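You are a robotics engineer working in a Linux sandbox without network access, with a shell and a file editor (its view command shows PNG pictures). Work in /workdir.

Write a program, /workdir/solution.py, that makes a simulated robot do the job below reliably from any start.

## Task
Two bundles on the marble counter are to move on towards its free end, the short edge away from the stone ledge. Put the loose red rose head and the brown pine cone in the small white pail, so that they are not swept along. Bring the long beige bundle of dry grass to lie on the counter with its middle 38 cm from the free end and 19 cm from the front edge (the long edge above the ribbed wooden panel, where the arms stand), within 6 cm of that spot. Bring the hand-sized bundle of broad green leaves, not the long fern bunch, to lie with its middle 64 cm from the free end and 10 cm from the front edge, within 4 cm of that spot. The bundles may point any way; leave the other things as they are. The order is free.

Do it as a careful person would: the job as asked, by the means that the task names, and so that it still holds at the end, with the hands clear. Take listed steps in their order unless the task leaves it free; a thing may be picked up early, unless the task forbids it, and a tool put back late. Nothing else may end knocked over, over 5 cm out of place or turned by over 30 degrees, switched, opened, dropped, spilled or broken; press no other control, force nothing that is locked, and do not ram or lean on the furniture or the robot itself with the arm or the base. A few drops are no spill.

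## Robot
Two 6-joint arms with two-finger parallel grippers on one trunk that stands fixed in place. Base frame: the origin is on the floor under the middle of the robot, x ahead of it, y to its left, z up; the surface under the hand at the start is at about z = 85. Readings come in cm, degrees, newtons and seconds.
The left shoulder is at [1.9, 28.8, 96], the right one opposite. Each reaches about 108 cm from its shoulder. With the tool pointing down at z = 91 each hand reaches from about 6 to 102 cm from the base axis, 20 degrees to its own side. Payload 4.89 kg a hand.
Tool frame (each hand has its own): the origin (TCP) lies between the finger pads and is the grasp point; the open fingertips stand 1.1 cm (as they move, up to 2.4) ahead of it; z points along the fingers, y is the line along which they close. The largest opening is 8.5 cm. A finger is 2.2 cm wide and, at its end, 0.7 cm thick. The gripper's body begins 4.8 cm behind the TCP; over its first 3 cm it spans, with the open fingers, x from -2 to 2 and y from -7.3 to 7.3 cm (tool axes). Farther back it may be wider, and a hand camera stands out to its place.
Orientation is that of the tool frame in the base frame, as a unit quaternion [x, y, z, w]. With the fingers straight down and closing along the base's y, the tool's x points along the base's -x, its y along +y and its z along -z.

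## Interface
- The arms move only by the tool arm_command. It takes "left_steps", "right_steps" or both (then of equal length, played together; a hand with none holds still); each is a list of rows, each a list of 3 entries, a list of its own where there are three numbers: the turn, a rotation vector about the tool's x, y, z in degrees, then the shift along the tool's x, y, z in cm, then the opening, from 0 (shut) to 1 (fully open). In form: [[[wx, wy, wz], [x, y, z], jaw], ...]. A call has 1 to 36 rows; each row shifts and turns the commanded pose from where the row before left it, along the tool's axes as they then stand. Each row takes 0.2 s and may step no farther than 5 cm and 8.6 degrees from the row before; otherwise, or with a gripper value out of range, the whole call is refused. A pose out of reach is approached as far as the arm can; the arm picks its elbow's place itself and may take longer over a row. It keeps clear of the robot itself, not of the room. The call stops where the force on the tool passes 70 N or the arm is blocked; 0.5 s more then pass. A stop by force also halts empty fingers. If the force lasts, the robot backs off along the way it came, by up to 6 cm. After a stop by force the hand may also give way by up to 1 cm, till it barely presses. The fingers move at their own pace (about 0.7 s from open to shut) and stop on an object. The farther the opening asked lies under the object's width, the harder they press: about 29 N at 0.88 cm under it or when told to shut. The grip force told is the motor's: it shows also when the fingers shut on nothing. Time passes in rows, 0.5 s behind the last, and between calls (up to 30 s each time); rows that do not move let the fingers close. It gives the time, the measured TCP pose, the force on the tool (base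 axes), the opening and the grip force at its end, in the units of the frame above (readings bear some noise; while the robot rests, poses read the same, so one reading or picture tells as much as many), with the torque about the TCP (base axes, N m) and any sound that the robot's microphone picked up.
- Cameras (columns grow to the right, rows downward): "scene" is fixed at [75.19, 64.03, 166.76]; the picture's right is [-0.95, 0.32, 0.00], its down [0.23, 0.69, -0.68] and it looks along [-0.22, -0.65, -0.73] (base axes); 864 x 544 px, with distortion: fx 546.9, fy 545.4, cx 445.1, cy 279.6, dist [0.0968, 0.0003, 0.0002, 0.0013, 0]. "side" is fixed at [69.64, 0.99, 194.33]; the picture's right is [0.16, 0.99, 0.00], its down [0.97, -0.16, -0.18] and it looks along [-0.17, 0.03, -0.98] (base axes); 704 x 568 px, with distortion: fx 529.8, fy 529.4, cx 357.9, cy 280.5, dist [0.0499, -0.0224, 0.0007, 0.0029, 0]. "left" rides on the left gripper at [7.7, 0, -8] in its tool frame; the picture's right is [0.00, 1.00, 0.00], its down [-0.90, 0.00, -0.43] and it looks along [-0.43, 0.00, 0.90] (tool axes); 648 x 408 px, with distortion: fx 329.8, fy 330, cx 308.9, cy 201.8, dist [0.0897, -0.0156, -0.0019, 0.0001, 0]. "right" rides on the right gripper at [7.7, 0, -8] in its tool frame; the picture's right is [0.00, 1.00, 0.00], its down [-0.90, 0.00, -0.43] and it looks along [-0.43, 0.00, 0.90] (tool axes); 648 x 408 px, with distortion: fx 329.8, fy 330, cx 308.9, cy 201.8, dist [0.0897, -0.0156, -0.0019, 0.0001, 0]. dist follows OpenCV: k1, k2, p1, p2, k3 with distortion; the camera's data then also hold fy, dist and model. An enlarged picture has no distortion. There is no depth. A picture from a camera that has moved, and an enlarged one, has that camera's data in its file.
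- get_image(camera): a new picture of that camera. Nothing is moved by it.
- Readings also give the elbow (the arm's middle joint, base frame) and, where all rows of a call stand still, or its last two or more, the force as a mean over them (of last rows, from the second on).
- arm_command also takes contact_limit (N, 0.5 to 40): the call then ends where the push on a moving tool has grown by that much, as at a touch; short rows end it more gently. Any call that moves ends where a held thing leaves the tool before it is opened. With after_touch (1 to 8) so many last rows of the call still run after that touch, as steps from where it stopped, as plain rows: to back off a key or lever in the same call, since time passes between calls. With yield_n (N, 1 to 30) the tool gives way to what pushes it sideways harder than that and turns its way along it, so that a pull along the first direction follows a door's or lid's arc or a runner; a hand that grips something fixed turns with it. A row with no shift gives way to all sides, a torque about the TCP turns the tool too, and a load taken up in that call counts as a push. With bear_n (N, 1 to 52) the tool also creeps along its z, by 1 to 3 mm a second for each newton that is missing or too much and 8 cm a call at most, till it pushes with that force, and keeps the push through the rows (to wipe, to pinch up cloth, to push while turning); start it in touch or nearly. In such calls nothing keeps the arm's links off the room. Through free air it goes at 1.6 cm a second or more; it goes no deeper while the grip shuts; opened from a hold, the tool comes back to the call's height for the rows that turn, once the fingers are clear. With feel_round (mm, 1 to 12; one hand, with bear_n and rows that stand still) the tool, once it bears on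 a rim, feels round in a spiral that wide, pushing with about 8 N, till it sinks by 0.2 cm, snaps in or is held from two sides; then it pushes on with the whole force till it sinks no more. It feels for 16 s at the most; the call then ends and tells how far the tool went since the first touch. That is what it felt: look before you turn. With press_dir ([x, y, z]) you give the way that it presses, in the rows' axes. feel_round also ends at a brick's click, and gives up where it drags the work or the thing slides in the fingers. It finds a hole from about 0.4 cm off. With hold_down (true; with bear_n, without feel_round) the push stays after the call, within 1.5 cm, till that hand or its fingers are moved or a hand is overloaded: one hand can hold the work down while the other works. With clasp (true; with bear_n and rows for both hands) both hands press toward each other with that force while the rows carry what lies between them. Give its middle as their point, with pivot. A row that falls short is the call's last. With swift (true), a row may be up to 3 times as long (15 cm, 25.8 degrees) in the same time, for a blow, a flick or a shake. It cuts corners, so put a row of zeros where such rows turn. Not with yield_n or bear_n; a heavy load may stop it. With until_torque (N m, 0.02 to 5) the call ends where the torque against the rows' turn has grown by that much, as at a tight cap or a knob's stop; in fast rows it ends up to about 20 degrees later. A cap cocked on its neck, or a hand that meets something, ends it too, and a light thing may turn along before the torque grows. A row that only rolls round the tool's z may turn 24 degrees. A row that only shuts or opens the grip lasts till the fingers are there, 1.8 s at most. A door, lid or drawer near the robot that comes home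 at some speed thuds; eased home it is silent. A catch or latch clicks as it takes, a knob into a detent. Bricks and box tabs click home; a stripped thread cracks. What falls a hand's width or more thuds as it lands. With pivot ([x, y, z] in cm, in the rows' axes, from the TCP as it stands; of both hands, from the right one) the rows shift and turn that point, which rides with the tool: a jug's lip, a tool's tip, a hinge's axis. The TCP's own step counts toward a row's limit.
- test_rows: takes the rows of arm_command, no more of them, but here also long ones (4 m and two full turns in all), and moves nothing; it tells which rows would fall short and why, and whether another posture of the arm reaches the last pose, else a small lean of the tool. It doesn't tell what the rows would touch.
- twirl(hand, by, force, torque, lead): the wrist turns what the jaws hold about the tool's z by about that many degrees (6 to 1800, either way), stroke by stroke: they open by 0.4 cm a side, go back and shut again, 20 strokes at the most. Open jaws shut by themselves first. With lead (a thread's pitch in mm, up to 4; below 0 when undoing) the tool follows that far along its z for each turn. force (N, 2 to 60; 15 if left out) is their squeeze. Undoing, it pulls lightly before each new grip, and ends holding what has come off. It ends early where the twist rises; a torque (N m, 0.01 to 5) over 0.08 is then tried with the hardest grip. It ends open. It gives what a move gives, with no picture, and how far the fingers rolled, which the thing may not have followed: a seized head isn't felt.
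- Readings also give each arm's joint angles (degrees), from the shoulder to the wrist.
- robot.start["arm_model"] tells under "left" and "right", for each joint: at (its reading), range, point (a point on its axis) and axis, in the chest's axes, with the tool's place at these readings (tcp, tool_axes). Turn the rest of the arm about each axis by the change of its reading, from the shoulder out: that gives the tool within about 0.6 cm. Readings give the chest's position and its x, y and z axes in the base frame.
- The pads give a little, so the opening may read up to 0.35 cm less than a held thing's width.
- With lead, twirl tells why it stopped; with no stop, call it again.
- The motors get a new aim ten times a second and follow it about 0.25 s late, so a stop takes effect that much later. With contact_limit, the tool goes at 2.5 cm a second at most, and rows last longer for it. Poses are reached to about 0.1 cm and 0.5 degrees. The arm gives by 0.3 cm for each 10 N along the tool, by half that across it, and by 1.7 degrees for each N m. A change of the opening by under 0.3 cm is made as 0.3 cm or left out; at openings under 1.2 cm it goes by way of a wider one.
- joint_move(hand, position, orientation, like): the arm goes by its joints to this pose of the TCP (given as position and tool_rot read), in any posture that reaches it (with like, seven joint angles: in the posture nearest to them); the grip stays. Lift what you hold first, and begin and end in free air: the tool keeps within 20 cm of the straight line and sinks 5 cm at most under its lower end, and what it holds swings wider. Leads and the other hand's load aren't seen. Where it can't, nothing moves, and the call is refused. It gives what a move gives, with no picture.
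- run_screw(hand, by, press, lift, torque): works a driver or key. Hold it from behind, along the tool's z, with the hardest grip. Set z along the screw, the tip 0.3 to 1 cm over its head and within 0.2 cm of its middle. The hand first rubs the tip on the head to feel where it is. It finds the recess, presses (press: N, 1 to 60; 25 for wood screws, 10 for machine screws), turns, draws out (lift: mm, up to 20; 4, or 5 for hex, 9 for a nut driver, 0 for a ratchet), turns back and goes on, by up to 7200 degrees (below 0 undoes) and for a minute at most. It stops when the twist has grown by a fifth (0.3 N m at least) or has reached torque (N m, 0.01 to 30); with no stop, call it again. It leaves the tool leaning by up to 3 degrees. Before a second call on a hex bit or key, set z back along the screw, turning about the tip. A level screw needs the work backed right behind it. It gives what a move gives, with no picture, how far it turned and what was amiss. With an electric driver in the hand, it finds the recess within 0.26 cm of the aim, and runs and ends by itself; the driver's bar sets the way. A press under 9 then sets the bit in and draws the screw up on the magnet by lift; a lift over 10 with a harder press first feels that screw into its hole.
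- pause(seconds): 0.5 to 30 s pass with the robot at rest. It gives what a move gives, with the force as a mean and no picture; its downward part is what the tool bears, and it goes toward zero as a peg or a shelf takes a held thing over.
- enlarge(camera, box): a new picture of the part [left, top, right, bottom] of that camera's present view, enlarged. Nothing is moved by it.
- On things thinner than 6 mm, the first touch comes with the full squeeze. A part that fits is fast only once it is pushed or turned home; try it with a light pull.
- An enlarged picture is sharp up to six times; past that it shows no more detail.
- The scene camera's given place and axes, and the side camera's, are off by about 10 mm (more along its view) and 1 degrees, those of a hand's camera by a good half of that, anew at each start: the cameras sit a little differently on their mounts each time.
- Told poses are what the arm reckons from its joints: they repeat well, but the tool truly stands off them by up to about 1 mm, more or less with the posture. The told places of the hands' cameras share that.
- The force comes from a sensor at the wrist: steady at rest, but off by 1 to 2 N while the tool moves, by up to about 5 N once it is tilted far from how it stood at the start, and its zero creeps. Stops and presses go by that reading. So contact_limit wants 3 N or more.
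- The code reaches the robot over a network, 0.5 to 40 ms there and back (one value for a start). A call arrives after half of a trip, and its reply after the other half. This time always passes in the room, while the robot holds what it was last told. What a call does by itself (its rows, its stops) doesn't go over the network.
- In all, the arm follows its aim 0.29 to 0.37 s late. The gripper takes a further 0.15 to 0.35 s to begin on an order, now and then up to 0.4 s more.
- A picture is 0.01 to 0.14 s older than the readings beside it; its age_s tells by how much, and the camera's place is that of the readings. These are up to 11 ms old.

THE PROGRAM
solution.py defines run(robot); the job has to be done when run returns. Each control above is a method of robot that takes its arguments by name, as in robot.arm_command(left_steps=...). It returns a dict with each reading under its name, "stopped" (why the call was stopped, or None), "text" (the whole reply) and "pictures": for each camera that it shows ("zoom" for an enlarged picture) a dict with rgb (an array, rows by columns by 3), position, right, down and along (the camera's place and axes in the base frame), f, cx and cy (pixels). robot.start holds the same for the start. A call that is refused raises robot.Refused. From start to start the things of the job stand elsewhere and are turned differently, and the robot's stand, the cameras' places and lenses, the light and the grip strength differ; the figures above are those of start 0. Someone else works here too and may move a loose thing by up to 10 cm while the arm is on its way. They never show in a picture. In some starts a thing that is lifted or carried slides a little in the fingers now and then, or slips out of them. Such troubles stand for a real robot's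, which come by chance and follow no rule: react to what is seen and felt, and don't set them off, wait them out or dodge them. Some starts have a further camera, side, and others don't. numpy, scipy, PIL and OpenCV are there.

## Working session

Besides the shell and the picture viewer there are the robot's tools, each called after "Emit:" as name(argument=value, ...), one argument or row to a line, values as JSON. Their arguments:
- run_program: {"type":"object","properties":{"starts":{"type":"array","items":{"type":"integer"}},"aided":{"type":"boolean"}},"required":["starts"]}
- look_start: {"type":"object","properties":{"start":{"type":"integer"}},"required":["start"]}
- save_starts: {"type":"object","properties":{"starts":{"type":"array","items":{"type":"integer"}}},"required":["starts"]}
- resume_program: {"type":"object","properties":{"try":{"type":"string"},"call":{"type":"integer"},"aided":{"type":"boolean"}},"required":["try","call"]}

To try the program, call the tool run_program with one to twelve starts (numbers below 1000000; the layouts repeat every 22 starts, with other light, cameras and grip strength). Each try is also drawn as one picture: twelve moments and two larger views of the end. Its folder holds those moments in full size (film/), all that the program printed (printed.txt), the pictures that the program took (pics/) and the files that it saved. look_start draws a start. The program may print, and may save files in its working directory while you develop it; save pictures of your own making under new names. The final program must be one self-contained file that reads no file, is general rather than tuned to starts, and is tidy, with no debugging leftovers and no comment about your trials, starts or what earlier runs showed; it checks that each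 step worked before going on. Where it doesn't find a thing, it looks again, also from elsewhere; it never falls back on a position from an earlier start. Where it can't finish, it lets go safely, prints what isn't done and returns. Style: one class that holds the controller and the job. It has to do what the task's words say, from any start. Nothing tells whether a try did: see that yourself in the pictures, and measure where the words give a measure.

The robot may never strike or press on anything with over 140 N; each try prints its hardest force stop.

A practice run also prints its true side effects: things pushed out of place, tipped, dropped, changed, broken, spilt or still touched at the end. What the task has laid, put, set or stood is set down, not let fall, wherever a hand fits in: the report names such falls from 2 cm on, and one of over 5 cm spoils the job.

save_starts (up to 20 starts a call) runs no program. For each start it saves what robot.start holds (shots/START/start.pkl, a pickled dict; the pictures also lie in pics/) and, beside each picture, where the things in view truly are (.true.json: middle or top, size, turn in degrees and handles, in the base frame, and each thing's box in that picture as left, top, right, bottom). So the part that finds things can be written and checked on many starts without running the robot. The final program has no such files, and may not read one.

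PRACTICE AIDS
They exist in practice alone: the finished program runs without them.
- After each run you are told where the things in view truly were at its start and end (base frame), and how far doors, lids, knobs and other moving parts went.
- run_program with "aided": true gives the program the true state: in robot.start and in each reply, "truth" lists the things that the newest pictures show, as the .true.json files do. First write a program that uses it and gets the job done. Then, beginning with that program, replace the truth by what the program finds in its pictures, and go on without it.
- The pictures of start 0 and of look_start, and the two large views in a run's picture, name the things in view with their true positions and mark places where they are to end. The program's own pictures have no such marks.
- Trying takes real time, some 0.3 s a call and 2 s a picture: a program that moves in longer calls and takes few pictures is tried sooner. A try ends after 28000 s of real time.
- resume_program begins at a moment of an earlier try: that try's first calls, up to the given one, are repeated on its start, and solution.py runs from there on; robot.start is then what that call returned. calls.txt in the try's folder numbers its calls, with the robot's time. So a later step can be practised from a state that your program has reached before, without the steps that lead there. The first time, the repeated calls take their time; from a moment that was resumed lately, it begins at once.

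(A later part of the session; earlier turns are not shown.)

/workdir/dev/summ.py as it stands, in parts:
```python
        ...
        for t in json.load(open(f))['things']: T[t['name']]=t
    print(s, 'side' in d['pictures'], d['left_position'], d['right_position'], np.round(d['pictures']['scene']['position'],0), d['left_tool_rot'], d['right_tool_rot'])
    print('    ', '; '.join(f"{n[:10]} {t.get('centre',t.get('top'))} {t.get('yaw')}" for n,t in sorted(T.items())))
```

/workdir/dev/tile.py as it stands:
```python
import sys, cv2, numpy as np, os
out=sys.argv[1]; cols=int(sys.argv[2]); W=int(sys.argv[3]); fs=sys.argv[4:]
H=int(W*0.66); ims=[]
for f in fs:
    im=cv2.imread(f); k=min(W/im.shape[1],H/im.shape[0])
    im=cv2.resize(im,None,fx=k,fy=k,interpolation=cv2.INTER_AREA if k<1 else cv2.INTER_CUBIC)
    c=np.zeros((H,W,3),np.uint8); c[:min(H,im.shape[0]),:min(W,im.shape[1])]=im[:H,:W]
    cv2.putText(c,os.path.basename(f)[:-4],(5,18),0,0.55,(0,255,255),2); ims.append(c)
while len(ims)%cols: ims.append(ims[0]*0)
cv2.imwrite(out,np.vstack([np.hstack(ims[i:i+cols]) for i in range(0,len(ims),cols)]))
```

```bash
cd /workdir; for s in 0 22 44; do sed -n 5,17p runs/005_start$s/printed.txt | cut -c1-170 | sed 's/right //;s/ang [0-9.]* //'; echo; done
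```

```text
grip 3.0 -> 3.0 0.2 F [0.6, 0.6, 1.0] None t 10.5
go [ 74.  -16.8  91. ] -> [ 73.95 -16.82  91.02] F [0.7, 0.1, 0.7] w 3.04 0.0 stop None [] t 11.6
     [77.3, -21.9, 87.8] 0
go [ 74.  -21.8  91. ] -> [ 74.05 -21.77  91.02] F [0.4, -0.6, 0.5] w 3.0 0.0 stop None [] t 12.9
     [77.3, -21.9, 87.8] 0
go [ 74.  -21.8 105. ] -> [ 73.95 -21.81 104.99] F [0.7, -0.2, 0.5] w 3.04 0.0 stop None [] t 15.0
     [77.3, -21.9, 87.8] 0
go [ 70.  -16.8 105. ] -> [ 70.   -16.75 105.  ] F [0.5, -0.9, 0.0] w 3.0 0.1 stop None [] t 16.6
     [77.3, -21.9, 87.8] 0
go [ 74.  -21.8 105. ] -> [ 74.07 -21.82 104.97] F [0.1, -0.7, 0.6] w 3.04 0.1 stop None [] t 18.1
     [77.3, -21.9, 87.8] 0
go [ 74.  -21.8  91. ] -> [ 73.94 -21.77  90.96] F [0.9, -0.5, 0.8] w 3.0 0.1 stop None [] t 20.2
     [77.3, -21.9, 87.8] 0

grip 3.0 -> 3.6 1.4 F [-4.8, 2.9, 17.6] None t 14.1
go [ 74.  -16.8  91. ] -> [ 73.97 -16.95  90.38] F [-0.8, 2.0, 4.5] w 3.36 0.1 stop None [] t 15.1
     [75.6, -18.9, 88.5] 41
go [ 74.  -21.8  91. ] -> [ 74.08 -21.87  90.81] F [0.1, 1.1, 0.3] w 3.08 0.2 stop None [] t 16.4
     [76.6, -22.8, 87.8] 0
go [ 74.  -21.8 105. ] -> [ 74.01 -21.88 104.91] F [-0.4, 0.7, 0.3] w 3.04 0.1 stop None [] t 18.7
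     [76.6, -22.8, 87.8] 0
go [ 70.  -16.8 105. ] -> [ 69.89 -16.79 105.01] F [0.3, 0.2, 0.0] w 3.04 0.1 stop None [] t 20.2
     [76.6, -22.8, 87.8] 0
go [ 74.  -21.8 105. ] -> [ 74.01 -21.76 104.99] F [0.4, 0.9, 0.7] w 3.04 0.0 stop None [] t 21.7
     [76.6, -22.8, 87.8] 0
go [ 74.  -21.8  91. ] -> [ 74.02 -21.85  90.99] F [-0.2, -0.3, 0.5] w 3.04 0.0 stop None [] t 23.8
     [76.6, -22.8, 87.8] 0

grip 3.0 -> 4.04 33.3 F [0.1, 0.5, 0.3] None t 10.3
go [ 74.  -16.8  91. ] -> [ 74.01 -16.81  91.03] F [-0.1, 0.4, -0.8] w 4.04 33.9 stop None [] t 11.6
     [74.0, -16.8, 91.2] 1
go [ 74.  -21.8  91. ] -> [ 73.99 -21.76  90.98] F [-0.5, 0.9, -0.5] w 4.04 32.9 stop None [] t 12.9
     [74.0, -21.8, 91.2] 1
go [ 74.  -21.8 105. ] -> [ 73.94 -21.77 104.98] F [0.2, 0.3, -0.8] w 4.04 32.4 stop None [] t 15.2
     [74.0, -21.8, 105.2] 1
go [ 70.  -16.8 105. ] -> [ 70.04 -16.8  104.93] F [0.1, 0.3, -0.8] w 4.04 33.0 stop None [] t 16.7
     [70.0, -16.9, 105.1] 1
go [ 74.  -21.8 105. ] -> [ 73.98 -21.81 105.12] F [-0.3, 0.3, -1.2] w 4.04 33.3 stop None [] t 18.2
     [74.0, -21.8, 105.3] 0
go [ 74.  -21.8  91. ] -> [ 74.03 -21.73  91.01] F [0.2, 0.6, -0.1] w 4.04 32.9 stop None [] t 20.6
     [74.0, -21.8, 91.2] 1
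```

```bash
cd /workdir; for s in 0 22; do sed -n 1,5p runs/005_start$s/printed.txt | cut -c1-270 | sed 's/right //;s/ang [0-9.]* //'; echo; done; head -8 runs/005_start22/calls.txt | cut -c1-200; ls runs/005_start22/film; python3 dev/tile.py dev/t.png 3 600 runs/005_start0/film/0[0-2]* runs/005_start22/film/0[0-2]*
```

```text
left go [ 45.  40. 124.] -> [ 44.98  40.02 124.03] F [-0.5, 0.1, 0.0] w 8.5 0.1 stop None [] t 2.1
go [ 74.  -16.8 108. ] -> [ 74.01 -16.83 107.92] F [0.6, -0.7, 0.9] w 8.5 0.0 stop None [] t 4.4
grip 6.5 -> 6.51 0.0 F [0.9, -0.2, 0.9] None t 5.7
go [ 74.  -16.8  87.6] -> [ 74.04 -16.82  87.58] F [0.7, 0.8, 1.0] w 6.51 0.0 stop None [] t 8.6
grip 3.0 -> 3.0 0.2 F [0.6, 0.6, 1.0] None t 10.5

left go [ 45.  40. 124.] -> [ 44.9   40.   123.98] F [0.2, -0.3, -0.2] w 8.53 0.1 stop None [] t 1.7
go [ 74.  -16.8 108. ] -> [ 73.97 -16.8  108.03] F [0.1, -0.1, 1.0] w 8.53 0.0 stop None [] t 4.0
grip 6.5 -> 6.52 0.1 F [0.6, 1.4, 1.6] None t 5.2
go [ 74.  -16.8  87.6] -> [ 74.01 -16.76  87.91] F [-1.6, 1.3, 8.2] w 7.08 2.4 stop None [] t 8.1
grip 3.0 -> 3.6 1.4 F [-4.8, 2.9, 17.6] None t 14.1

1 1.7 s arm_command
2 4.0 s arm_command
3 5.2 s arm_command
4 8.1 s arm_command
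5 14.1 s arm_command
6 15.1 s arm_command
7 15.2 s get_image
8 16.4 s arm_command
00_0s.png
01_5s.png
02_14s.png
03_20s.png
04_26s.png
05_31s.png
06_43s.png
07_49s.png
08_54s.png
09_60s.png
10_65s.png
11_69s.png
```

View /workdir/dev/t.png

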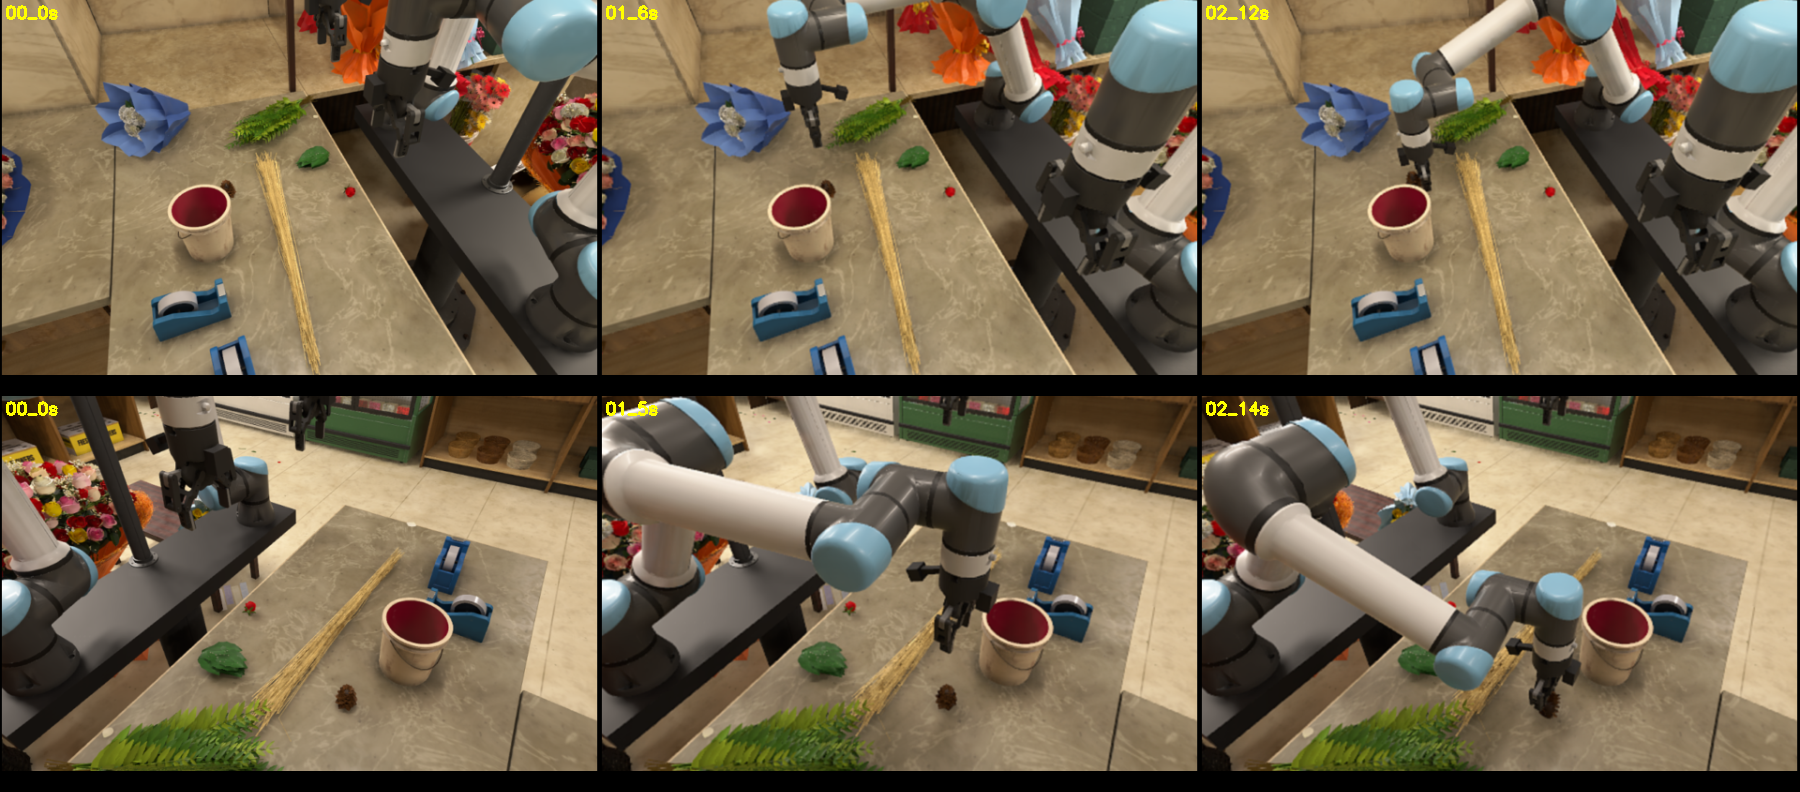

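```bash
cd /workdir; cat > dev/core.py <<'E'
import numpy as np, cv2, pickle, sys
from scipy.spatial.transform import Rotation
DOWN=np.diag([-1.,1.,-1.])
HANDS=('left','right')
def attitude(pose):
    return (Rotation.from_rotvec([pose[5],-pose[4],0],degrees=True)*Rotation.from_euler('z',pose[3],degrees=True)).as_matrix()@DOWN
def pose_of(p,R):
    z=R[:,2]; s=np.hypot(z[0],z[1]); lean=z[:2]/max(s,1e-9)*np.degrees(np.arctan2(s,-z[2]))
    M=Rotation.from_rotvec([lean[1],-lean[0],0],degrees=True).as_matrix().T@R@DOWN
    return np.array([*p,np.degrees(np.arctan2(M[1,0],M[0,0])),*lean])
class C:
    def __init__(s,robot):
        s.r=robot; s.last=robot.start; s.jaw={h:8.5 for h in HANDS}; s.truth={}; s.upd(robot.start); s.log=[]; s.f=open('log.txt','w')
    def upd(s,d):
        if 'left_position' in d: s.last=d
        for t in d.get('truth') or []: s.truth[t['name']]=t
        return d
    def pose(s,h): return pose_of(s.last[h+'_position'],Rotation.from_quat(s.last[h+'_tool_rot']).as_matrix())
    def move(s,goals,step=4.5,**kw):
        goals={h:np.array(g,float) for h,g in goals.items()}
        n=1
        for h,g in goals.items():
            d=g-s.pose(h); n=max(n,int(np.ceil(np.linalg.norm(d[:3])/step)),int(np.ceil(np.linalg.norm(d[3:])/7.5)))
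        rows={}
        for h,g in goals.items():
            P=np.linspace(s.pose(h),g,n+1); rows[h]=[]
            for a,b in zip(P,P[1:]):
                A,B=attitude(a),attitude(b)
                rows[h].append([Rotation.from_matrix(A.T@B).as_rotvec(degrees=True).tolist(),(A.T@(b-a)[:3]).tolist(),s.jaw[h]/8.5])
        for i in range(0,n,36):
            d=s.upd(s.r.arm_command(**{h+'_steps':r[i:i+36] for h,r in rows.items()},**kw))
            if d['stopped']: break
        for h,g in goals.items(): print(h,np.round(g,1),np.round(s.pose(h)-g,1),d[h+'_wrist_force'],d[h+'_grip_width'],d[h+'_grip_force'],d[h+'_joint angles'],d['stopped'],d['clock'],file=s.f,flush=True)
        return d
    def grip(s,h,w):
        s.jaw[h]=w; d=s.upd(s.r.arm_command(**{h+'_steps':[[[0,0,0],[0,0,0],w/8.5]]}))
        print(h,'grip',w,d[h+'_grip_width'],d[h+'_grip_force'],d[h+'_wrist_force'],d['stopped'],d['clock'],file=s.f,flush=True); return d
    def pic(s,c,tag='',box=None):
        d=s.upd(s.r.get_image(camera=c) if box is None else s.r.enlarge(camera=c,box=box)); p=d['pictures'][c if box is None else 'zoom']
        s.log.append(dict(tag=tag,cam=c,pic=p,read={k:v for k,v in s.last.items() if k not in('pictures','text','truth')},truth=dict(s.truth)))
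        return p
    def T(s,n): return np.array(s.truth[n]['centre'])
    def save(s): pickle.dump(s.log,open('views.pkl','wb'))
E
cat > dev/e4.py <<'E'
def run(robot):
    s=C(robot)
    for L,R in (([38,25,128,0,0,0],[38,-20,128,0,0,0]),([55,38,120,70,0,0],[60,-18,120,60,0,0]),([64,22,120,-70,8,0],[54,-24,120,-50,0,0]),([45,32,120,0,-20,0],[45,-15,120,0,-20,0])):
        s.move({'left':L,'right':R}); s.pic('left','survey'); s.pic('right','survey')
    print(robot.start.keys(), s.r.get_image(camera='left').keys(),file=s.f,flush=True)
    # the right gripper seen by the left camera
    s.move({'left':[48,26,112,-90,0,-60],'right':[48,-14,108,0,0,0]}); s.pic('left','shape')
    s.move({'right':[48,-14,108,90,0,0]}); s.pic('left','shape')
    for w in (4.8,3.0,0):
        s.grip('right',w); s.pic('left','shape'); s.pic('right','fingers')
    s.save()
E
cat dev/core.py dev/e4.py > solution.py
```

```text
(no output)
```

Emit:
run_program(
  starts=[66],
  aided=true,
)

```text
start 66: the program ran to its end; ended at 23 s after 26 calls; force stops 0; side effects: none; picture: runs/006_start66/film.png
truly, at the start (base frame, cm): rose head middle [39.9, -5.7, 86.7], turned 116.0 degrees; dye pail middle [81.3, -0.6, 92.5], turned 65.0 degrees; pine cone middle [74.0, -16.8, 87.8], turned 121.0 degrees; dry grass bundle middle [62.0, 3.0, 87.7], turned 0.0 degrees; marble counter top [49.0, 10.0, 85.0], turned -90.0 degrees; bundle of washed leaves middle [45.4, -22.7, 86.7], turned 0.0 degrees; blue tape dispenser roll middle [80.6, 35.5, 92.1], turned to -0.0 degrees (shut 0.0, open 360.0)
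truly, at the end (base frame, cm): rose head middle [39.9, -5.7, 86.7], turned 116.0 degrees; dye pail middle [81.3, -0.6, 92.5], turned 65.0 degrees; pine cone middle [74.0, -16.8, 87.8], turned 121.0 degrees; dry grass bundle middle [62.0, 3.0, 87.7], turned 0.0 degrees; marble counter top [49.0, 10.0, 85.0], turned -90.0 degrees; bundle of washed leaves middle [45.4, -22.7, 86.7], turned 0.0 degrees; fern bunch middle [52.0, -43.2, 89.4], turned -90.0 degrees; blue tape dispenser roll middle [80.6, 35.5, 92.1], turned to -0.0 degrees (shut 0.0, open 360.0); rose petal middle [36.5, -46.3, 85.1], turned 110.0 degrees; tape dispenser middle [80.4, 37.8, 89.3], turned -86.0 degrees
truly, parts that move: blue tape dispenser roll turns from 0 (shut) to 360 (open) degrees: -0 at the start, -0 to -0 on the way, -0 at the end; blue small tape dispenser roll turns from 0 (shut) to 360 (open) degrees: -0 at the start, -0 to -0 on the way, -0 at the end
```

```bash
cd /workdir; cut -c1-150 runs/006_start66/log.txt | head -11; ls runs/006_start66; cd runs/006_start66/pics; python3 ../../../dev/tile.py ../../../dev/t.png 4 450 $(ls *.png | grep -v ^000)
```

```text
left [ 38.  25. 128.   0.   0.   0.] [-0.1  0.1 -0.  -0.   0.1 -0.1] [0.1, 0.1, -0.1] 8.53 0.1 [6.2, -17.1, 0.0, 83.7, 66.8, 90.0, 6.1] None 1.6
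right [ 38. -20. 128.   0.   0.   0.] [-0.   0.   0.  -0.1  0.1 -0. ] [0.0, 0.4, -0.1] 8.53 0.1 [14.4, -13.4, 0.0, 81.1, 67.8, 90.0, 14.5] None 1.6
left [ 55.  38. 120.  70.   0.   0.] [ 0.  -0.  -0.   0.  -0.2  0.3] [0.3, -0.3, 0.0] 8.53 0.0 [-11.0, -1.8, 0.0, 83.5, 81.5, 90.3, 59.1] None 4.3
right [ 60. -18. 120.  60.   0.   0.] [ 0.1  0.  -0.1 -0.1 -0.3  0.2] [-0.3, 0.6, 0.2] 8.53 0.1 [10.8, 12.3, 0.0, 68.1, 80.1, 89.8, -49.2] None 4.3
left [ 64.  22. 120. -70.   8.   0.] [-0.   0.   0.1 -0.1  0.1 -0.2] [-0.5, 0.1, -0.2] 8.53 0.1 [6.7, 10.4, 0.0, 72.5, 91.0, 90.8, -63.5] None 8.8
right [ 54. -24. 120. -50.   0.   0.] [ 0.  -0.   0.1  0.3  0.3 -0.1] [0.5, 0.6, 0.1] 8.53 0.0 [5.4, 0.8, 0.0, 80.8, 81.8, 90.1, 55.1] None 8.8
left [ 45.  32. 120.   0. -20.   0.] [ 0.  -0.   0.  -0.  -0.  -0.1] [1.0, -0.3, -0.1] 8.53 0.0 [-4.1, -1.8, 0.0, 80.5, 58.6, 91.3, -3.9] None 11.8
right [ 45. -15. 120.   0. -20.   0.] [ 0.   0.1  0.  -0.2 -0.1 -0.2] [-1.1, -0.3, -0.6] 8.53 0.1 [15.6, 6.9, 0.0, 71.5, 58.8, 84.8, 14.9] None 11.8
dict_keys(['stopped', 'text', 'clock', 'left_position', 'left_tool_rot', 'left_wrist_force', 'left_ft_torque', 'left_grip_width', 'left_grip_force', '
left [ 48.  26. 112. -90.   0. -60.] [ 0.   0.  -0.   0.   0.3  0.1] [3.0, 1.8, -0.1] 8.53 0.1 [-25.3, -8.7, 0.0, 110.5, 65.8, 38.4, -133.1] None 15.5
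right [ 48. -14. 108.   0.   0.   0.] [ 0.   0.   0.1  0.2 -0.   0.2] [0.3, 1.2, -0.3] 8.53 0.1 [18.2, -0.1, 0.0, 99.2, 99.1, 89.8, 18.0] None 15.5
calls.txt
film
film.png
log.txt
pics
printed.txt
solution.py
views.pkl
```

View /workdir/dev/t.png

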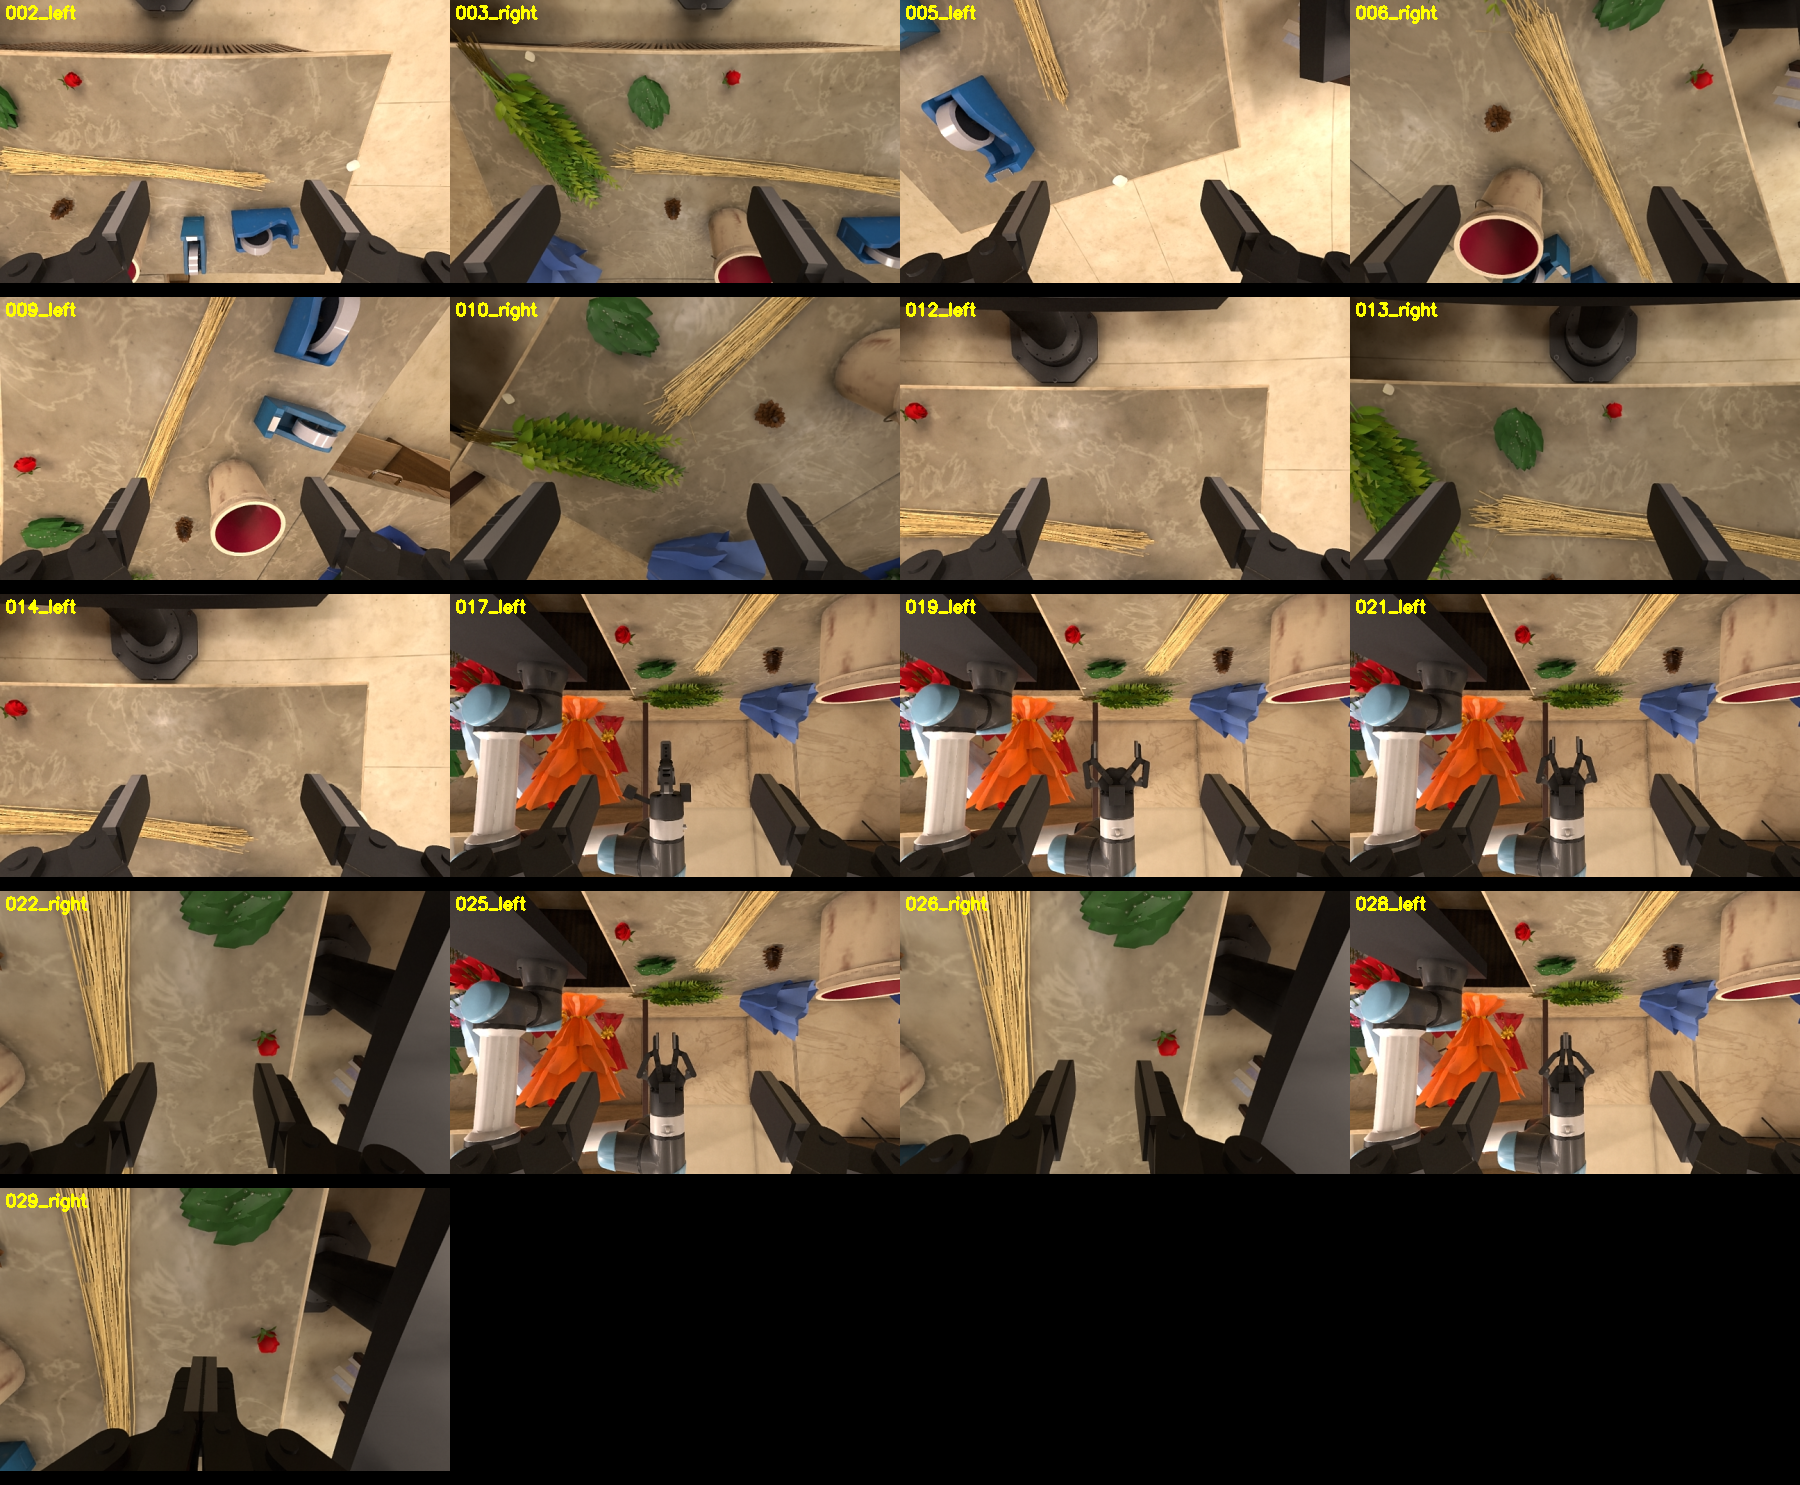

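```bash
cd /workdir; cat > dev/shape.py <<'E'
import pickle, numpy as np, cv2
L=pickle.load(open('runs/006_start66/views.pkl','rb'))
def proj(p,X):
    R=np.array([p['right'],p['down'],p['along']]); c=(X-p['position'])@R.T
    K=np.array([[p['f'],0,p['cx']],[0,p['fy'],p['cy']],[0,0,1]])
    return cv2.projectPoints(c.reshape(-1,3),np.zeros(3),np.zeros(3),K,np.array(p['dist'],float))[0].reshape(X.shape[:-1]+(2,))
ims=[]
for v in [v for v in L if v['tag']=='shape'][:4]:
    t=np.array(v['read']['right_position']); k=16
    a,b=np.meshgrid(np.arange(-14,14,1/k),np.arange(26,-4,-1/k))
    X=np.stack([t[0]+a,np.full_like(a,t[1]),t[2]+b],-1)
    uv=proj(v['pic'],X).astype(np.float32)
    im=cv2.remap(v['pic']['rgb'][:,:,::-1],uv[...,0],uv[...,1],cv2.INTER_CUBIC)
    im=(255*(im/255.)**.6).astype(np.uint8)
    for i in range(-14,14,2): cv2.line(im,((i+14)*k,0),((i+14)*k,9999),(0,255,0) if i==0 else (255,200,100),1); cv2.putText(im,str(i),((i+14)*k,12),0,.35,(0,0,255))
    for j in range(-4,26,2): cv2.line(im,(0,(26-j)*k),(9999,(26-j)*k),(0,255,0) if j==0 else (255,200,100),1); cv2.putText(im,str(j),(0,(26-j)*k),0,.35,(0,0,255))
    ims.append(im)
cv2.imwrite('dev/t.png',np.hstack(ims))
print({k:v for k,v in L[0]['pic'].items() if k!='rgb'})
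E
python3 dev/shape.py; grep dict_keys runs/006_start66/log.txt
```

```text
{'position': array([ 30.47,  25.09, 135.64]), 'right': array([ 7.e-04,  1.e+00, -3.e-04]), 'down': array([ 9.015e-01, -6.000e-04,  4.328e-01]), 'along': array([ 4.328e-01, -6.000e-04, -9.015e-01]), 'f': 329.8, 'cx': 308.9, 'cy': 201.8, 'fy': 330.0, 'dist': array([ 0.0897, -0.0156, -0.0019,  0.0001,  0.    ]), 'model': 'radial', 'age_s': 0.108}
dict_keys(['stopped', 'text', 'clock', 'left_position', 'left_tool_rot', 'left_wrist_force', 'left_ft_torque', 'left_grip_width', 'left_grip_force', 'left_joint angles', 'left_elbow', 'right_position', 'right_tool_rot', 'right_wrist_force', 'right_ft_torque', 'right_grip_width', 'right_grip_force', 'right_joint angles', 'right_elbow', 'chest position', 'chest axes', 'truth', 'pictures', 'arm_model']) dict_keys(['stopped', 'text', 'taken', 'truth', 'pictures'])
```

View /workdir/dev/t.png

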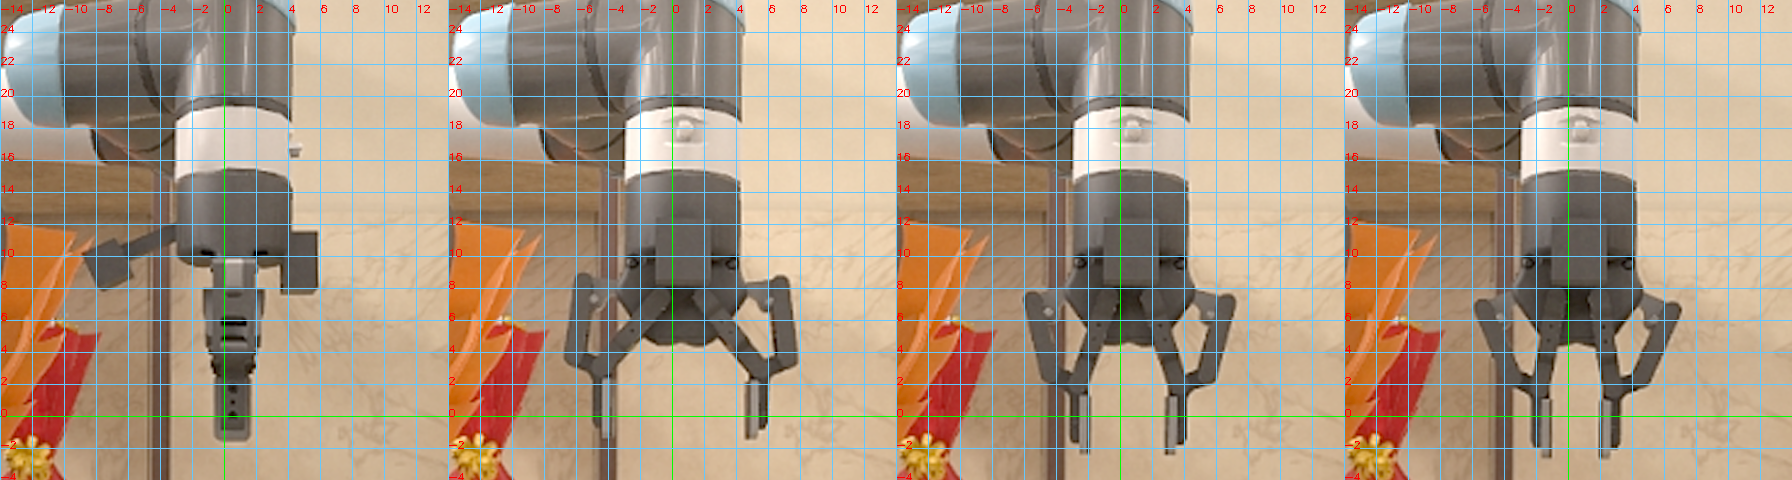

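```bash
cd /workdir; cat > dev/reach.py <<'E'
class Arm:
    def __init__(self,start,hand):
        m=start['arm_model'][hand]; axes=np.array(start['chest axes']); o=np.array(start['chest position'])
        P=o+np.array(m['point'])@axes; A=np.array(m['axis'])@axes; tcp=o+np.array(m['tcp'])@axes
        n=A[1]; flat=lambda v: np.linalg.norm(v-(v@n)*n)
        self.base=np.array([P[0][0],P[0][1],P[1][2]])
        W=P[6]+A[6]*((P[5]-P[6])@A[6])
        self.side=(W-self.base)@n; self.upper=flat(P[3]-P[1]); self.fore=flat(P[4]-P[3]); self.link=flat(W-P[4]); self.tool=np.linalg.norm(tcp-W)
    def heading(self,p):
        d=np.asarray(p)[:2]-self.base[:2]
        return np.degrees(np.arctan2(d[1],d[0])-np.arcsin(np.clip(self.side/np.linalg.norm(d),-1,1)))
    def stretch(self,pose):
        z=attitude(pose)[:,2]; W=pose[:3]-self.tool*z; a=np.radians(self.heading(W))
        n=np.array([-np.sin(a),np.cos(a),0]); u=np.cross(z,n); u/=np.linalg.norm(u)
        v=W-self.link*u-self.base; v-=(v@n)*n
        return np.linalg.norm(v)/(self.upper+self.fore)
    def fit(self,p,turn=0,offset=(0,0,0),least=0,also=0):
        a=self.heading(p); f=np.array([np.cos(np.radians(a)),np.sin(np.radians(a))])
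        for lean in range(least,62,2):
            q=np.array([*p,a+turn,*(lean*f)]); q[:3]-=attitude(q)@offset
            if max(self.stretch(q),self.stretch(q+[0,0,also,0,0,0]))<0.985: return q
E
cat > dev/e5.py <<'E'
def run(robot):
    s=C(robot); arms={h:Arm(robot.start,h) for h in HANDS}
    print([(a.side,a.upper,a.fore,a.link,a.tool) for a in arms.values()],file=s.f)
    for L,R in (([38,25,128,0,0,0],[38,-20,128,0,0,0]),([55,38,120,70,0,0],[62,-20,122,50,8,0]),([64,22,122,-60,8,0],[54,-24,120,-40,0,0]),([45,36,120,0,-15,0],[45,-18,120,0,-15,0])):
        s.move({'left':L,'right':R}); s.pic('left','survey'); s.pic('right','survey')
    park={'left':[40,45,120,0,0,0],'right':[40,-35,120,0,0,0]}
    s.move(park)
    pail=s.T('dye pail')
    def go(h,q,**k): return s.move({h:q},**k)
    for name in ('pine cone','rose head'):
        c=s.T(name)
        h=min(HANDS,key=lambda h:max(np.linalg.norm(p[:2]-arms[h].base[:2]) for p in (c,pail))); A=arms[h]
        for attempt in range(3):
            c=s.T(name)
            go(h,A.fit(c,0,(-4,0,25))); s.pic(h,'look '+name); c=s.T(name)
            g=A.fit([c[0],c[1],87.8],0,also=8)
            go(h,g+[0,0,6.5,0,0,0]); s.pic(h,'hover '+name)
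            if np.linalg.norm(c-s.T(name))>0.7: continue
            go(h,g,step=1,contact_limit=4); s.pic(h,'low '+name)
            if name=='pine cone': d=s.grip(h,2.2)
            else:
                for w in (3.6,3.3,3.0,2.7,2.4):
                    d=s.grip(h,w)
                    if d[h+'_grip_force']>2: break
            if name=='pine cone' and attempt==0:
                q=s.pose(h); q[2]=96; q[0]-=2; q[4:]+=q[4:]*0+[20,0]; go(h,q); s.grip(h,8.5); s.r.pause(seconds=2); q[2]=105; go(h,A.fit(q[:3])); s.pic(h,'fallen'); continue
            d=go(h,A.fit([c[0],c[1],107]),step=3)
            if d[h+'_grip_force']<1: s.grip(h,8.5); s.pic(h,'fallen'); continue
            go(h,A.fit([pail[0],pail[1],100],0,(1,0,12)),step=3); s.pic(h,'pail held '+name); pail=s.T('dye pail')
            go(h,A.fit([pail[0],pail[1],104]),step=3); s.pic(h,'pail over '+name)
            d=go(h,A.fit([pail[0],pail[1],99],also=5),step=1,contact_limit=4)
            s.grip(h,d[h+'_grip_width']+0.9); go(h,A.fit([pail[0],pail[1],107])); s.grip(h,8.5)
            break
        q=A.fit([pail[0],pail[1],100],0,(3,0,9))
        if np.hypot(*q[4:])>6: q=A.fit([pail[0],pail[1],100],-150 if h=='right' else 150,(3,0,9))
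        go(h,q); s.pic(h,'inside'); s.pic(h,'inside zoom',[150,40,480,300])
        go(h,park[h])
    s.save()
E
cat dev/core.py dev/reach.py dev/e5.py > solution.py
```

```text
(no output)
```

Emit:
run_program(
  starts=[3,5,7,8,10,13,16,18],
  aided=true,
)

```text
start 3: the program ran to its end; ended at 108 s after 77 calls; force stops 0; side effects: rose head broken; picture: runs/007_start3/film.png
truly, at the start (base frame, cm): rose head middle [42.0, 12.1, 86.7], turned 41.0 degrees; dye pail middle [81.4, 2.6, 92.5], turned -2.0 degrees; pine cone middle [89.0, -24.6, 87.8], turned -65.0 degrees; dry grass bundle middle [62.0, 3.0, 87.7], turned 0.0 degrees; marble counter top [49.0, 10.0, 85.0], turned -90.0 degrees; bundle of washed leaves middle [45.4, -22.7, 86.7], turned 0.0 degrees; fern bunch middle [52.0, -43.2, 89.4], turned -90.0 degrees
truly, at the end (base frame, cm): rose head middle [79.9, 5.8, 87.0], turned -53.0 degrees; dye pail middle [81.4, 2.6, 92.5], turned -2.0 degrees; pine cone middle [82.7, 3.6, 86.8], turned -27.0 degrees; dry grass bundle middle [62.0, 3.0, 87.7], turned 0.0 degrees; marble counter top [49.0, 10.0, 85.0], turned -90.0 degrees; bundle of washed leaves middle [45.4, -22.7, 86.7], turned 0.0 degrees; fern bunch middle [52.0, -43.2, 89.4], turned -90.0 degrees; rose petal middle [36.5, -46.3, 85.1], turned 110.0 degrees; rose petal middle [62.2, 60.2, 85.2], turned -100.0 degrees
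truly, parts that move: blue tape dispenser roll turns from 0 (shut) to 360 (open) degrees: -0 at the start, -0 to -0 on the way, -0 at the end; blue small tape dispenser roll turns from 0 (shut) to 360 (open) degrees: -0 at the start, -0 to -0 on the way, -0 at the end

start 5: the program ran to its end; ended at 84 s after 69 calls; force stops 0; side effects: none; picture: runs/007_start5/film.png
truly, at the start (base frame, cm): rose head middle [33.8, 2.8, 86.7], turned -142.0 degrees; dye pail middle [84.8, -18.3, 92.5], turned -144.0 degrees; pine cone middle [77.3, 5.5, 87.8], turned -98.0 degrees; dry grass bundle middle [57.0, 3.0, 87.7], turned 0.0 degrees; marble counter top [44.0, 10.0, 85.0], turned -90.0 degrees; bundle of washed leaves middle [39.1, -20.3, 86.7], turned 94.0 degrees
truly, at the end (base frame, cm): rose head middle [82.0, -16.7, 87.1], turned 12.0 degrees; dye pail middle [84.8, -18.3, 92.5], turned -145.0 degrees; pine cone middle [83.5, 9.1, 86.4], turned 113.0 degrees; dry grass bundle middle [57.0, 3.0, 87.7], turned 0.0 degrees; marble counter top [44.0, 10.0, 85.0], turned -90.0 degrees; bundle of washed leaves middle [39.1, -20.3, 86.7], turned 94.0 degrees; fern bunch middle [47.0, -43.2, 89.4], turned -90.0 degrees; rose petal middle [31.6, -46.3, 85.1], turned 110.0 degrees; rose petal middle [57.2, 60.3, 85.2], turned -100.0 degrees
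truly, parts that move: blue tape dispenser roll turns from 0 (shut) to 360 (open) degrees: -0 at the start, -0 to -0 on the way, -0 at the end; blue small tape dispenser roll turns from 0 (shut) to 360 (open) degrees: -0 at the start, -1.2 to 50 on the way, 50 at the end

start 7: the program ran to its end; ended at 83 s after 66 calls; force stops 0; side effects: none; picture: runs/007_start7/film.png
truly, at the start (base frame, cm): rose head middle [48.7, 4.1, 86.7], turned -108.0 degrees; dye pail middle [85.6, -21.4, 92.5], turned 86.0 degrees; pine cone middle [79.8, -7.3, 87.8], turned -103.0 degrees; dry grass bundle middle [67.5, 8.5, 87.7], turned 178.0 degrees; marble counter top [54.0, 5.0, 85.0], turned -90.0 degrees; bundle of washed leaves middle [52.1, -25.9, 86.7], turned -170.0 degrees
truly, at the end (base frame, cm): rose head middle [85.7, -25.1, 87.2], turned -74.0 degrees; dye pail middle [85.6, -21.4, 92.5], turned 86.0 degrees; pine cone middle [84.5, -19.1, 86.8], turned 62.0 degrees; dry grass bundle middle [67.5, 8.5, 87.7], turned 178.0 degrees; marble counter top [54.0, 5.0, 85.0], turned -90.0 degrees; bundle of washed leaves middle [52.1, -25.9, 86.7], turned -170.0 degrees; fern bunch middle [57.0, -48.2, 89.4], turned -90.0 degrees; rose petal middle [41.6, -51.3, 85.1], turned 110.0 degrees
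truly, parts that move: blue tape dispenser roll turns from 0 (shut) to 360 (open) degrees: -0 at the start, -0 to -0 on the way, -0 at the end; blue small tape dispenser roll turns from 0 (shut) to 360 (open) degrees: -0 at the start, -0 to -0 on the way, -0 at the end

start 8: the program ran to its end; ended at 95 s after 78 calls; force stops 1, the hardest at 71 N; side effects: none; picture: runs/007_start8/film.png
truly, at the start (base frame, cm): rose head middle [48.3, 2.7, 86.7], turned 125.0 degrees; dye pail middle [80.6, 4.6, 92.5], turned -37.0 degrees; pine cone middle [80.1, -12.1, 87.8], turned -80.0 degrees; dry grass bundle middle [62.0, 3.0, 87.7], turned 0.0 degrees; marble counter top [49.0, 10.0, 85.0], turned -90.0 degrees; bundle of washed leaves middle [45.4, -22.7, 86.7], turned 0.0 degrees
truly, at the end (base frame, cm): rose head middle [79.6, 8.6, 87.1], turned 158.0 degrees; dye pail middle [79.4, 6.2, 92.5], turned -34.0 degrees; pine cone middle [81.9, 4.7, 88.2], turned -129.0 degrees; dry grass bundle middle [62.0, 3.0, 87.7], turned 0.0 degrees; marble counter top [49.0, 10.0, 85.0], turned -90.0 degrees; bundle of washed leaves middle [45.4, -22.7, 86.7], turned 0.0 degrees; fern bunch middle [52.0, -43.2, 89.4], turned -90.0 degrees; rose petal middle [36.5, -46.3, 85.1], turned 110.0 degrees; rose petal middle [62.2, 60.2, 85.2], turned -100.0 degrees
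truly, parts that move: blue tape dispenser roll turns from 0 (shut) to 360 (open) degrees: -0 at the start, -0 to -0 on the way, -0 at the end; blue small tape dispenser roll turns from 0 (shut) to 360 (open) degrees: -0 at the start, -0 to -0 on the way, -0 at the end

start 10: the program ran to its end; ended at 117 s after 83 calls; force stops 0; side effects: rose head broken; picture: runs/007_start10/film.png
truly, at the start (base frame, cm): rose head middle [35.9, 6.9, 86.7], turned 89.0 degrees; dye pail middle [94.1, -8.3, 92.5], turned -164.0 degrees; pine cone middle [70.3, -4.3, 87.8], turned -47.0 degrees; dry grass bundle middle [57.0, 3.0, 87.7], turned 0.0 degrees; marble counter top [44.0, 10.0, 85.0], turned -90.0 degrees; bundle of washed leaves middle [40.4, -22.7, 86.7], turned 0.0 degrees; fern bunch middle [47.0, -43.2, 89.4], turned -90.0 degrees
truly, at the end (base frame, cm): rose head middle [94.7, -7.8, 87.0], turned 37.0 degrees; dye pail middle [94.1, -8.3, 92.5], turned -164.0 degrees; pine cone middle [96.6, -10.1, 86.8], turned 122.0 degrees; dry grass bundle middle [57.0, 3.0, 87.7], turned 0.0 degrees; marble counter top [44.0, 10.0, 85.0], turned -90.0 degrees; bundle of washed leaves middle [40.4, -22.7, 86.7], turned 0.0 degrees; fern bunch middle [47.0, -43.2, 89.4], turned -90.0 degrees; rose petal middle [31.5, -46.3, 85.1], turned 110.0 degrees; rose petal middle [57.2, 60.2, 85.2], turned -100.0 degrees
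truly, parts that move: blue tape dispenser roll turns from 0 (shut) to 360 (open) degrees: -0 at the start, -0 to -0 on the way, -0 at the end; blue small tape dispenser roll turns from 0 (shut) to 360 (open) degrees: -0 at the start, -0 to -0 on the way, -0 at the end

start 13: the program ran to its end; ended at 83 s after 58 calls; force stops 0; side effects: none; picture: runs/007_start13/film.png
truly, at the start (base frame, cm): rose head middle [38.3, -8.9, 86.7], turned 126.0 degrees; dye pail middle [89.5, -24.9, 92.5], turned -72.0 degrees; pine cone middle [89.8, -7.9, 87.8], turned 16.0 degrees; dry grass bundle middle [62.0, 3.0, 87.7], turned 0.0 degrees; marble counter top [49.0, 10.0, 85.0], turned -90.0 degrees; bundle of washed leaves middle [45.4, -22.7, 86.7], turned 0.0 degrees; fern bunch middle [52.0, -43.2, 89.4], turned -90.0 degrees; rose petal middle [36.6, -46.3, 85.1], turned 110.0 degrees
truly, at the end (base frame, cm): rose head middle [90.9, -22.3, 86.9], turned 73.0 degrees; dye pail middle [89.4, -24.9, 92.5], turned -72.0 degrees; pine cone middle [90.0, -27.8, 86.8], turned 98.0 degrees; dry grass bundle middle [62.0, 3.0, 87.7], turned 0.0 degrees; marble counter top [49.0, 10.0, 85.0], turned -90.0 degrees; bundle of washed leaves middle [45.4, -22.7, 86.7], turned 0.0 degrees; fern bunch middle [52.0, -43.2, 89.4], turned -90.0 degrees; rose petal middle [36.6, -46.3, 85.1], turned 110.0 degrees; rose petal middle [62.2, 60.3, 85.2], turned -100.0 degrees
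truly, parts that move: blue tape dispenser roll turns from 0 (shut) to 360 (open) degrees: -0 at the start, -0 to -0 on the way, -0 at the end; blue small tape dispenser roll turns from 0 (shut) to 360 (open) degrees: -0 at the start, -0 to -0 on the way, -0 at the end

start 16: the program ran to its end; ended at 95 s after 67 calls; force stops 0; side effects: none; picture: runs/007_start16/film.png
truly, at the start (base frame, cm): rose head middle [46.6, 8.6, 86.7], turned 95.0 degrees; dye pail middle [98.4, -22.4, 92.5], turned -89.0 degrees; pine cone middle [79.5, -18.6, 87.8], turned -93.0 degrees; dry grass bundle middle [62.0, -2.0, 87.7], turned 0.0 degrees; marble counter top [49.0, 5.0, 85.0], turned -90.0 degrees; bundle of washed leaves middle [46.9, -26.8, 86.7], turned -172.0 degrees
truly, at the end (base frame, cm): rose head middle [94.7, -22.3, 87.1], turned -152.0 degrees; dye pail middle [98.4, -22.4, 92.5], turned -89.0 degrees; pine cone middle [100.3, -22.6, 86.8], turned 63.0 degrees; dry grass bundle middle [62.0, -2.0, 87.7], turned 0.0 degrees; marble counter top [49.0, 5.0, 85.0], turned -90.0 degrees; bundle of washed leaves middle [46.9, -26.8, 86.7], turned -172.0 degrees; fern bunch middle [52.0, -48.2, 89.4], turned -90.0 degrees; rose petal middle [36.6, -51.3, 85.1], turned 110.0 degrees; rose petal middle [62.2, 55.3, 85.2], turned -100.0 degrees
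truly, parts that move: blue tape dispenser roll turns from 0 (shut) to 360 (open) degrees: -0 at the start, -0 to -0 on the way, -0 at the end; blue small tape dispenser roll turns from 0 (shut) to 360 (open) degrees: -0 at the start, -0 to -0 on the way, -0 at the end

start 18: the program ran to its end; ended at 94 s after 70 calls; force stops 0; side effects: none; picture: runs/007_start18/film.png
truly, at the start (base frame, cm): rose head middle [41.6, 4.0, 86.7], turned 179.0 degrees; dye pail middle [96.9, 2.7, 92.5], turned -13.0 degrees; pine cone middle [76.8, 15.8, 87.8], turned -174.0 degrees; dry grass bundle middle [62.0, 8.0, 87.7], turned 0.0 degrees; marble counter top [49.0, 15.0, 85.0], turned -90.0 degrees; bundle of washed leaves middle [44.0, -14.6, 86.7], turned 176.0 degrees; rose petal middle [36.6, -41.3, 85.1], turned 110.0 degrees; fern bunch middle [52.0, -38.2, 89.4], turned -90.0 degrees; bouquet in orange paper middle [7.6, -66.4, 109.3], turned -90.0 degrees
truly, at the end (base frame, cm): rose head middle [94.7, 2.6, 87.1], turned -81.0 degrees; dye pail middle [96.9, 2.7, 92.5], turned -13.0 degrees; pine cone middle [85.6, 16.6, 86.4], turned -62.0 degrees; dry grass bundle middle [62.0, 8.0, 87.7], turned 0.0 degrees; marble counter top [49.0, 15.0, 85.0], turned -90.0 degrees; bundle of washed leaves middle [44.0, -14.6, 86.7], turned 176.0 degrees; fern bunch middle [52.0, -38.2, 89.4], turned -90.0 degrees; rose petal middle [36.6, -41.3, 85.1], turned 110.0 degrees
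truly, parts that move: blue tape dispenser roll turns from 0 (shut) to 360 (open) degrees: -0 at the start, -0 to -0 on the way, -0 at the end; blue small tape dispenser roll turns from 0 (shut) to 360 (open) degrees: -0 at the start, -0.7 to -0 on the way, -0.5 at the end
```

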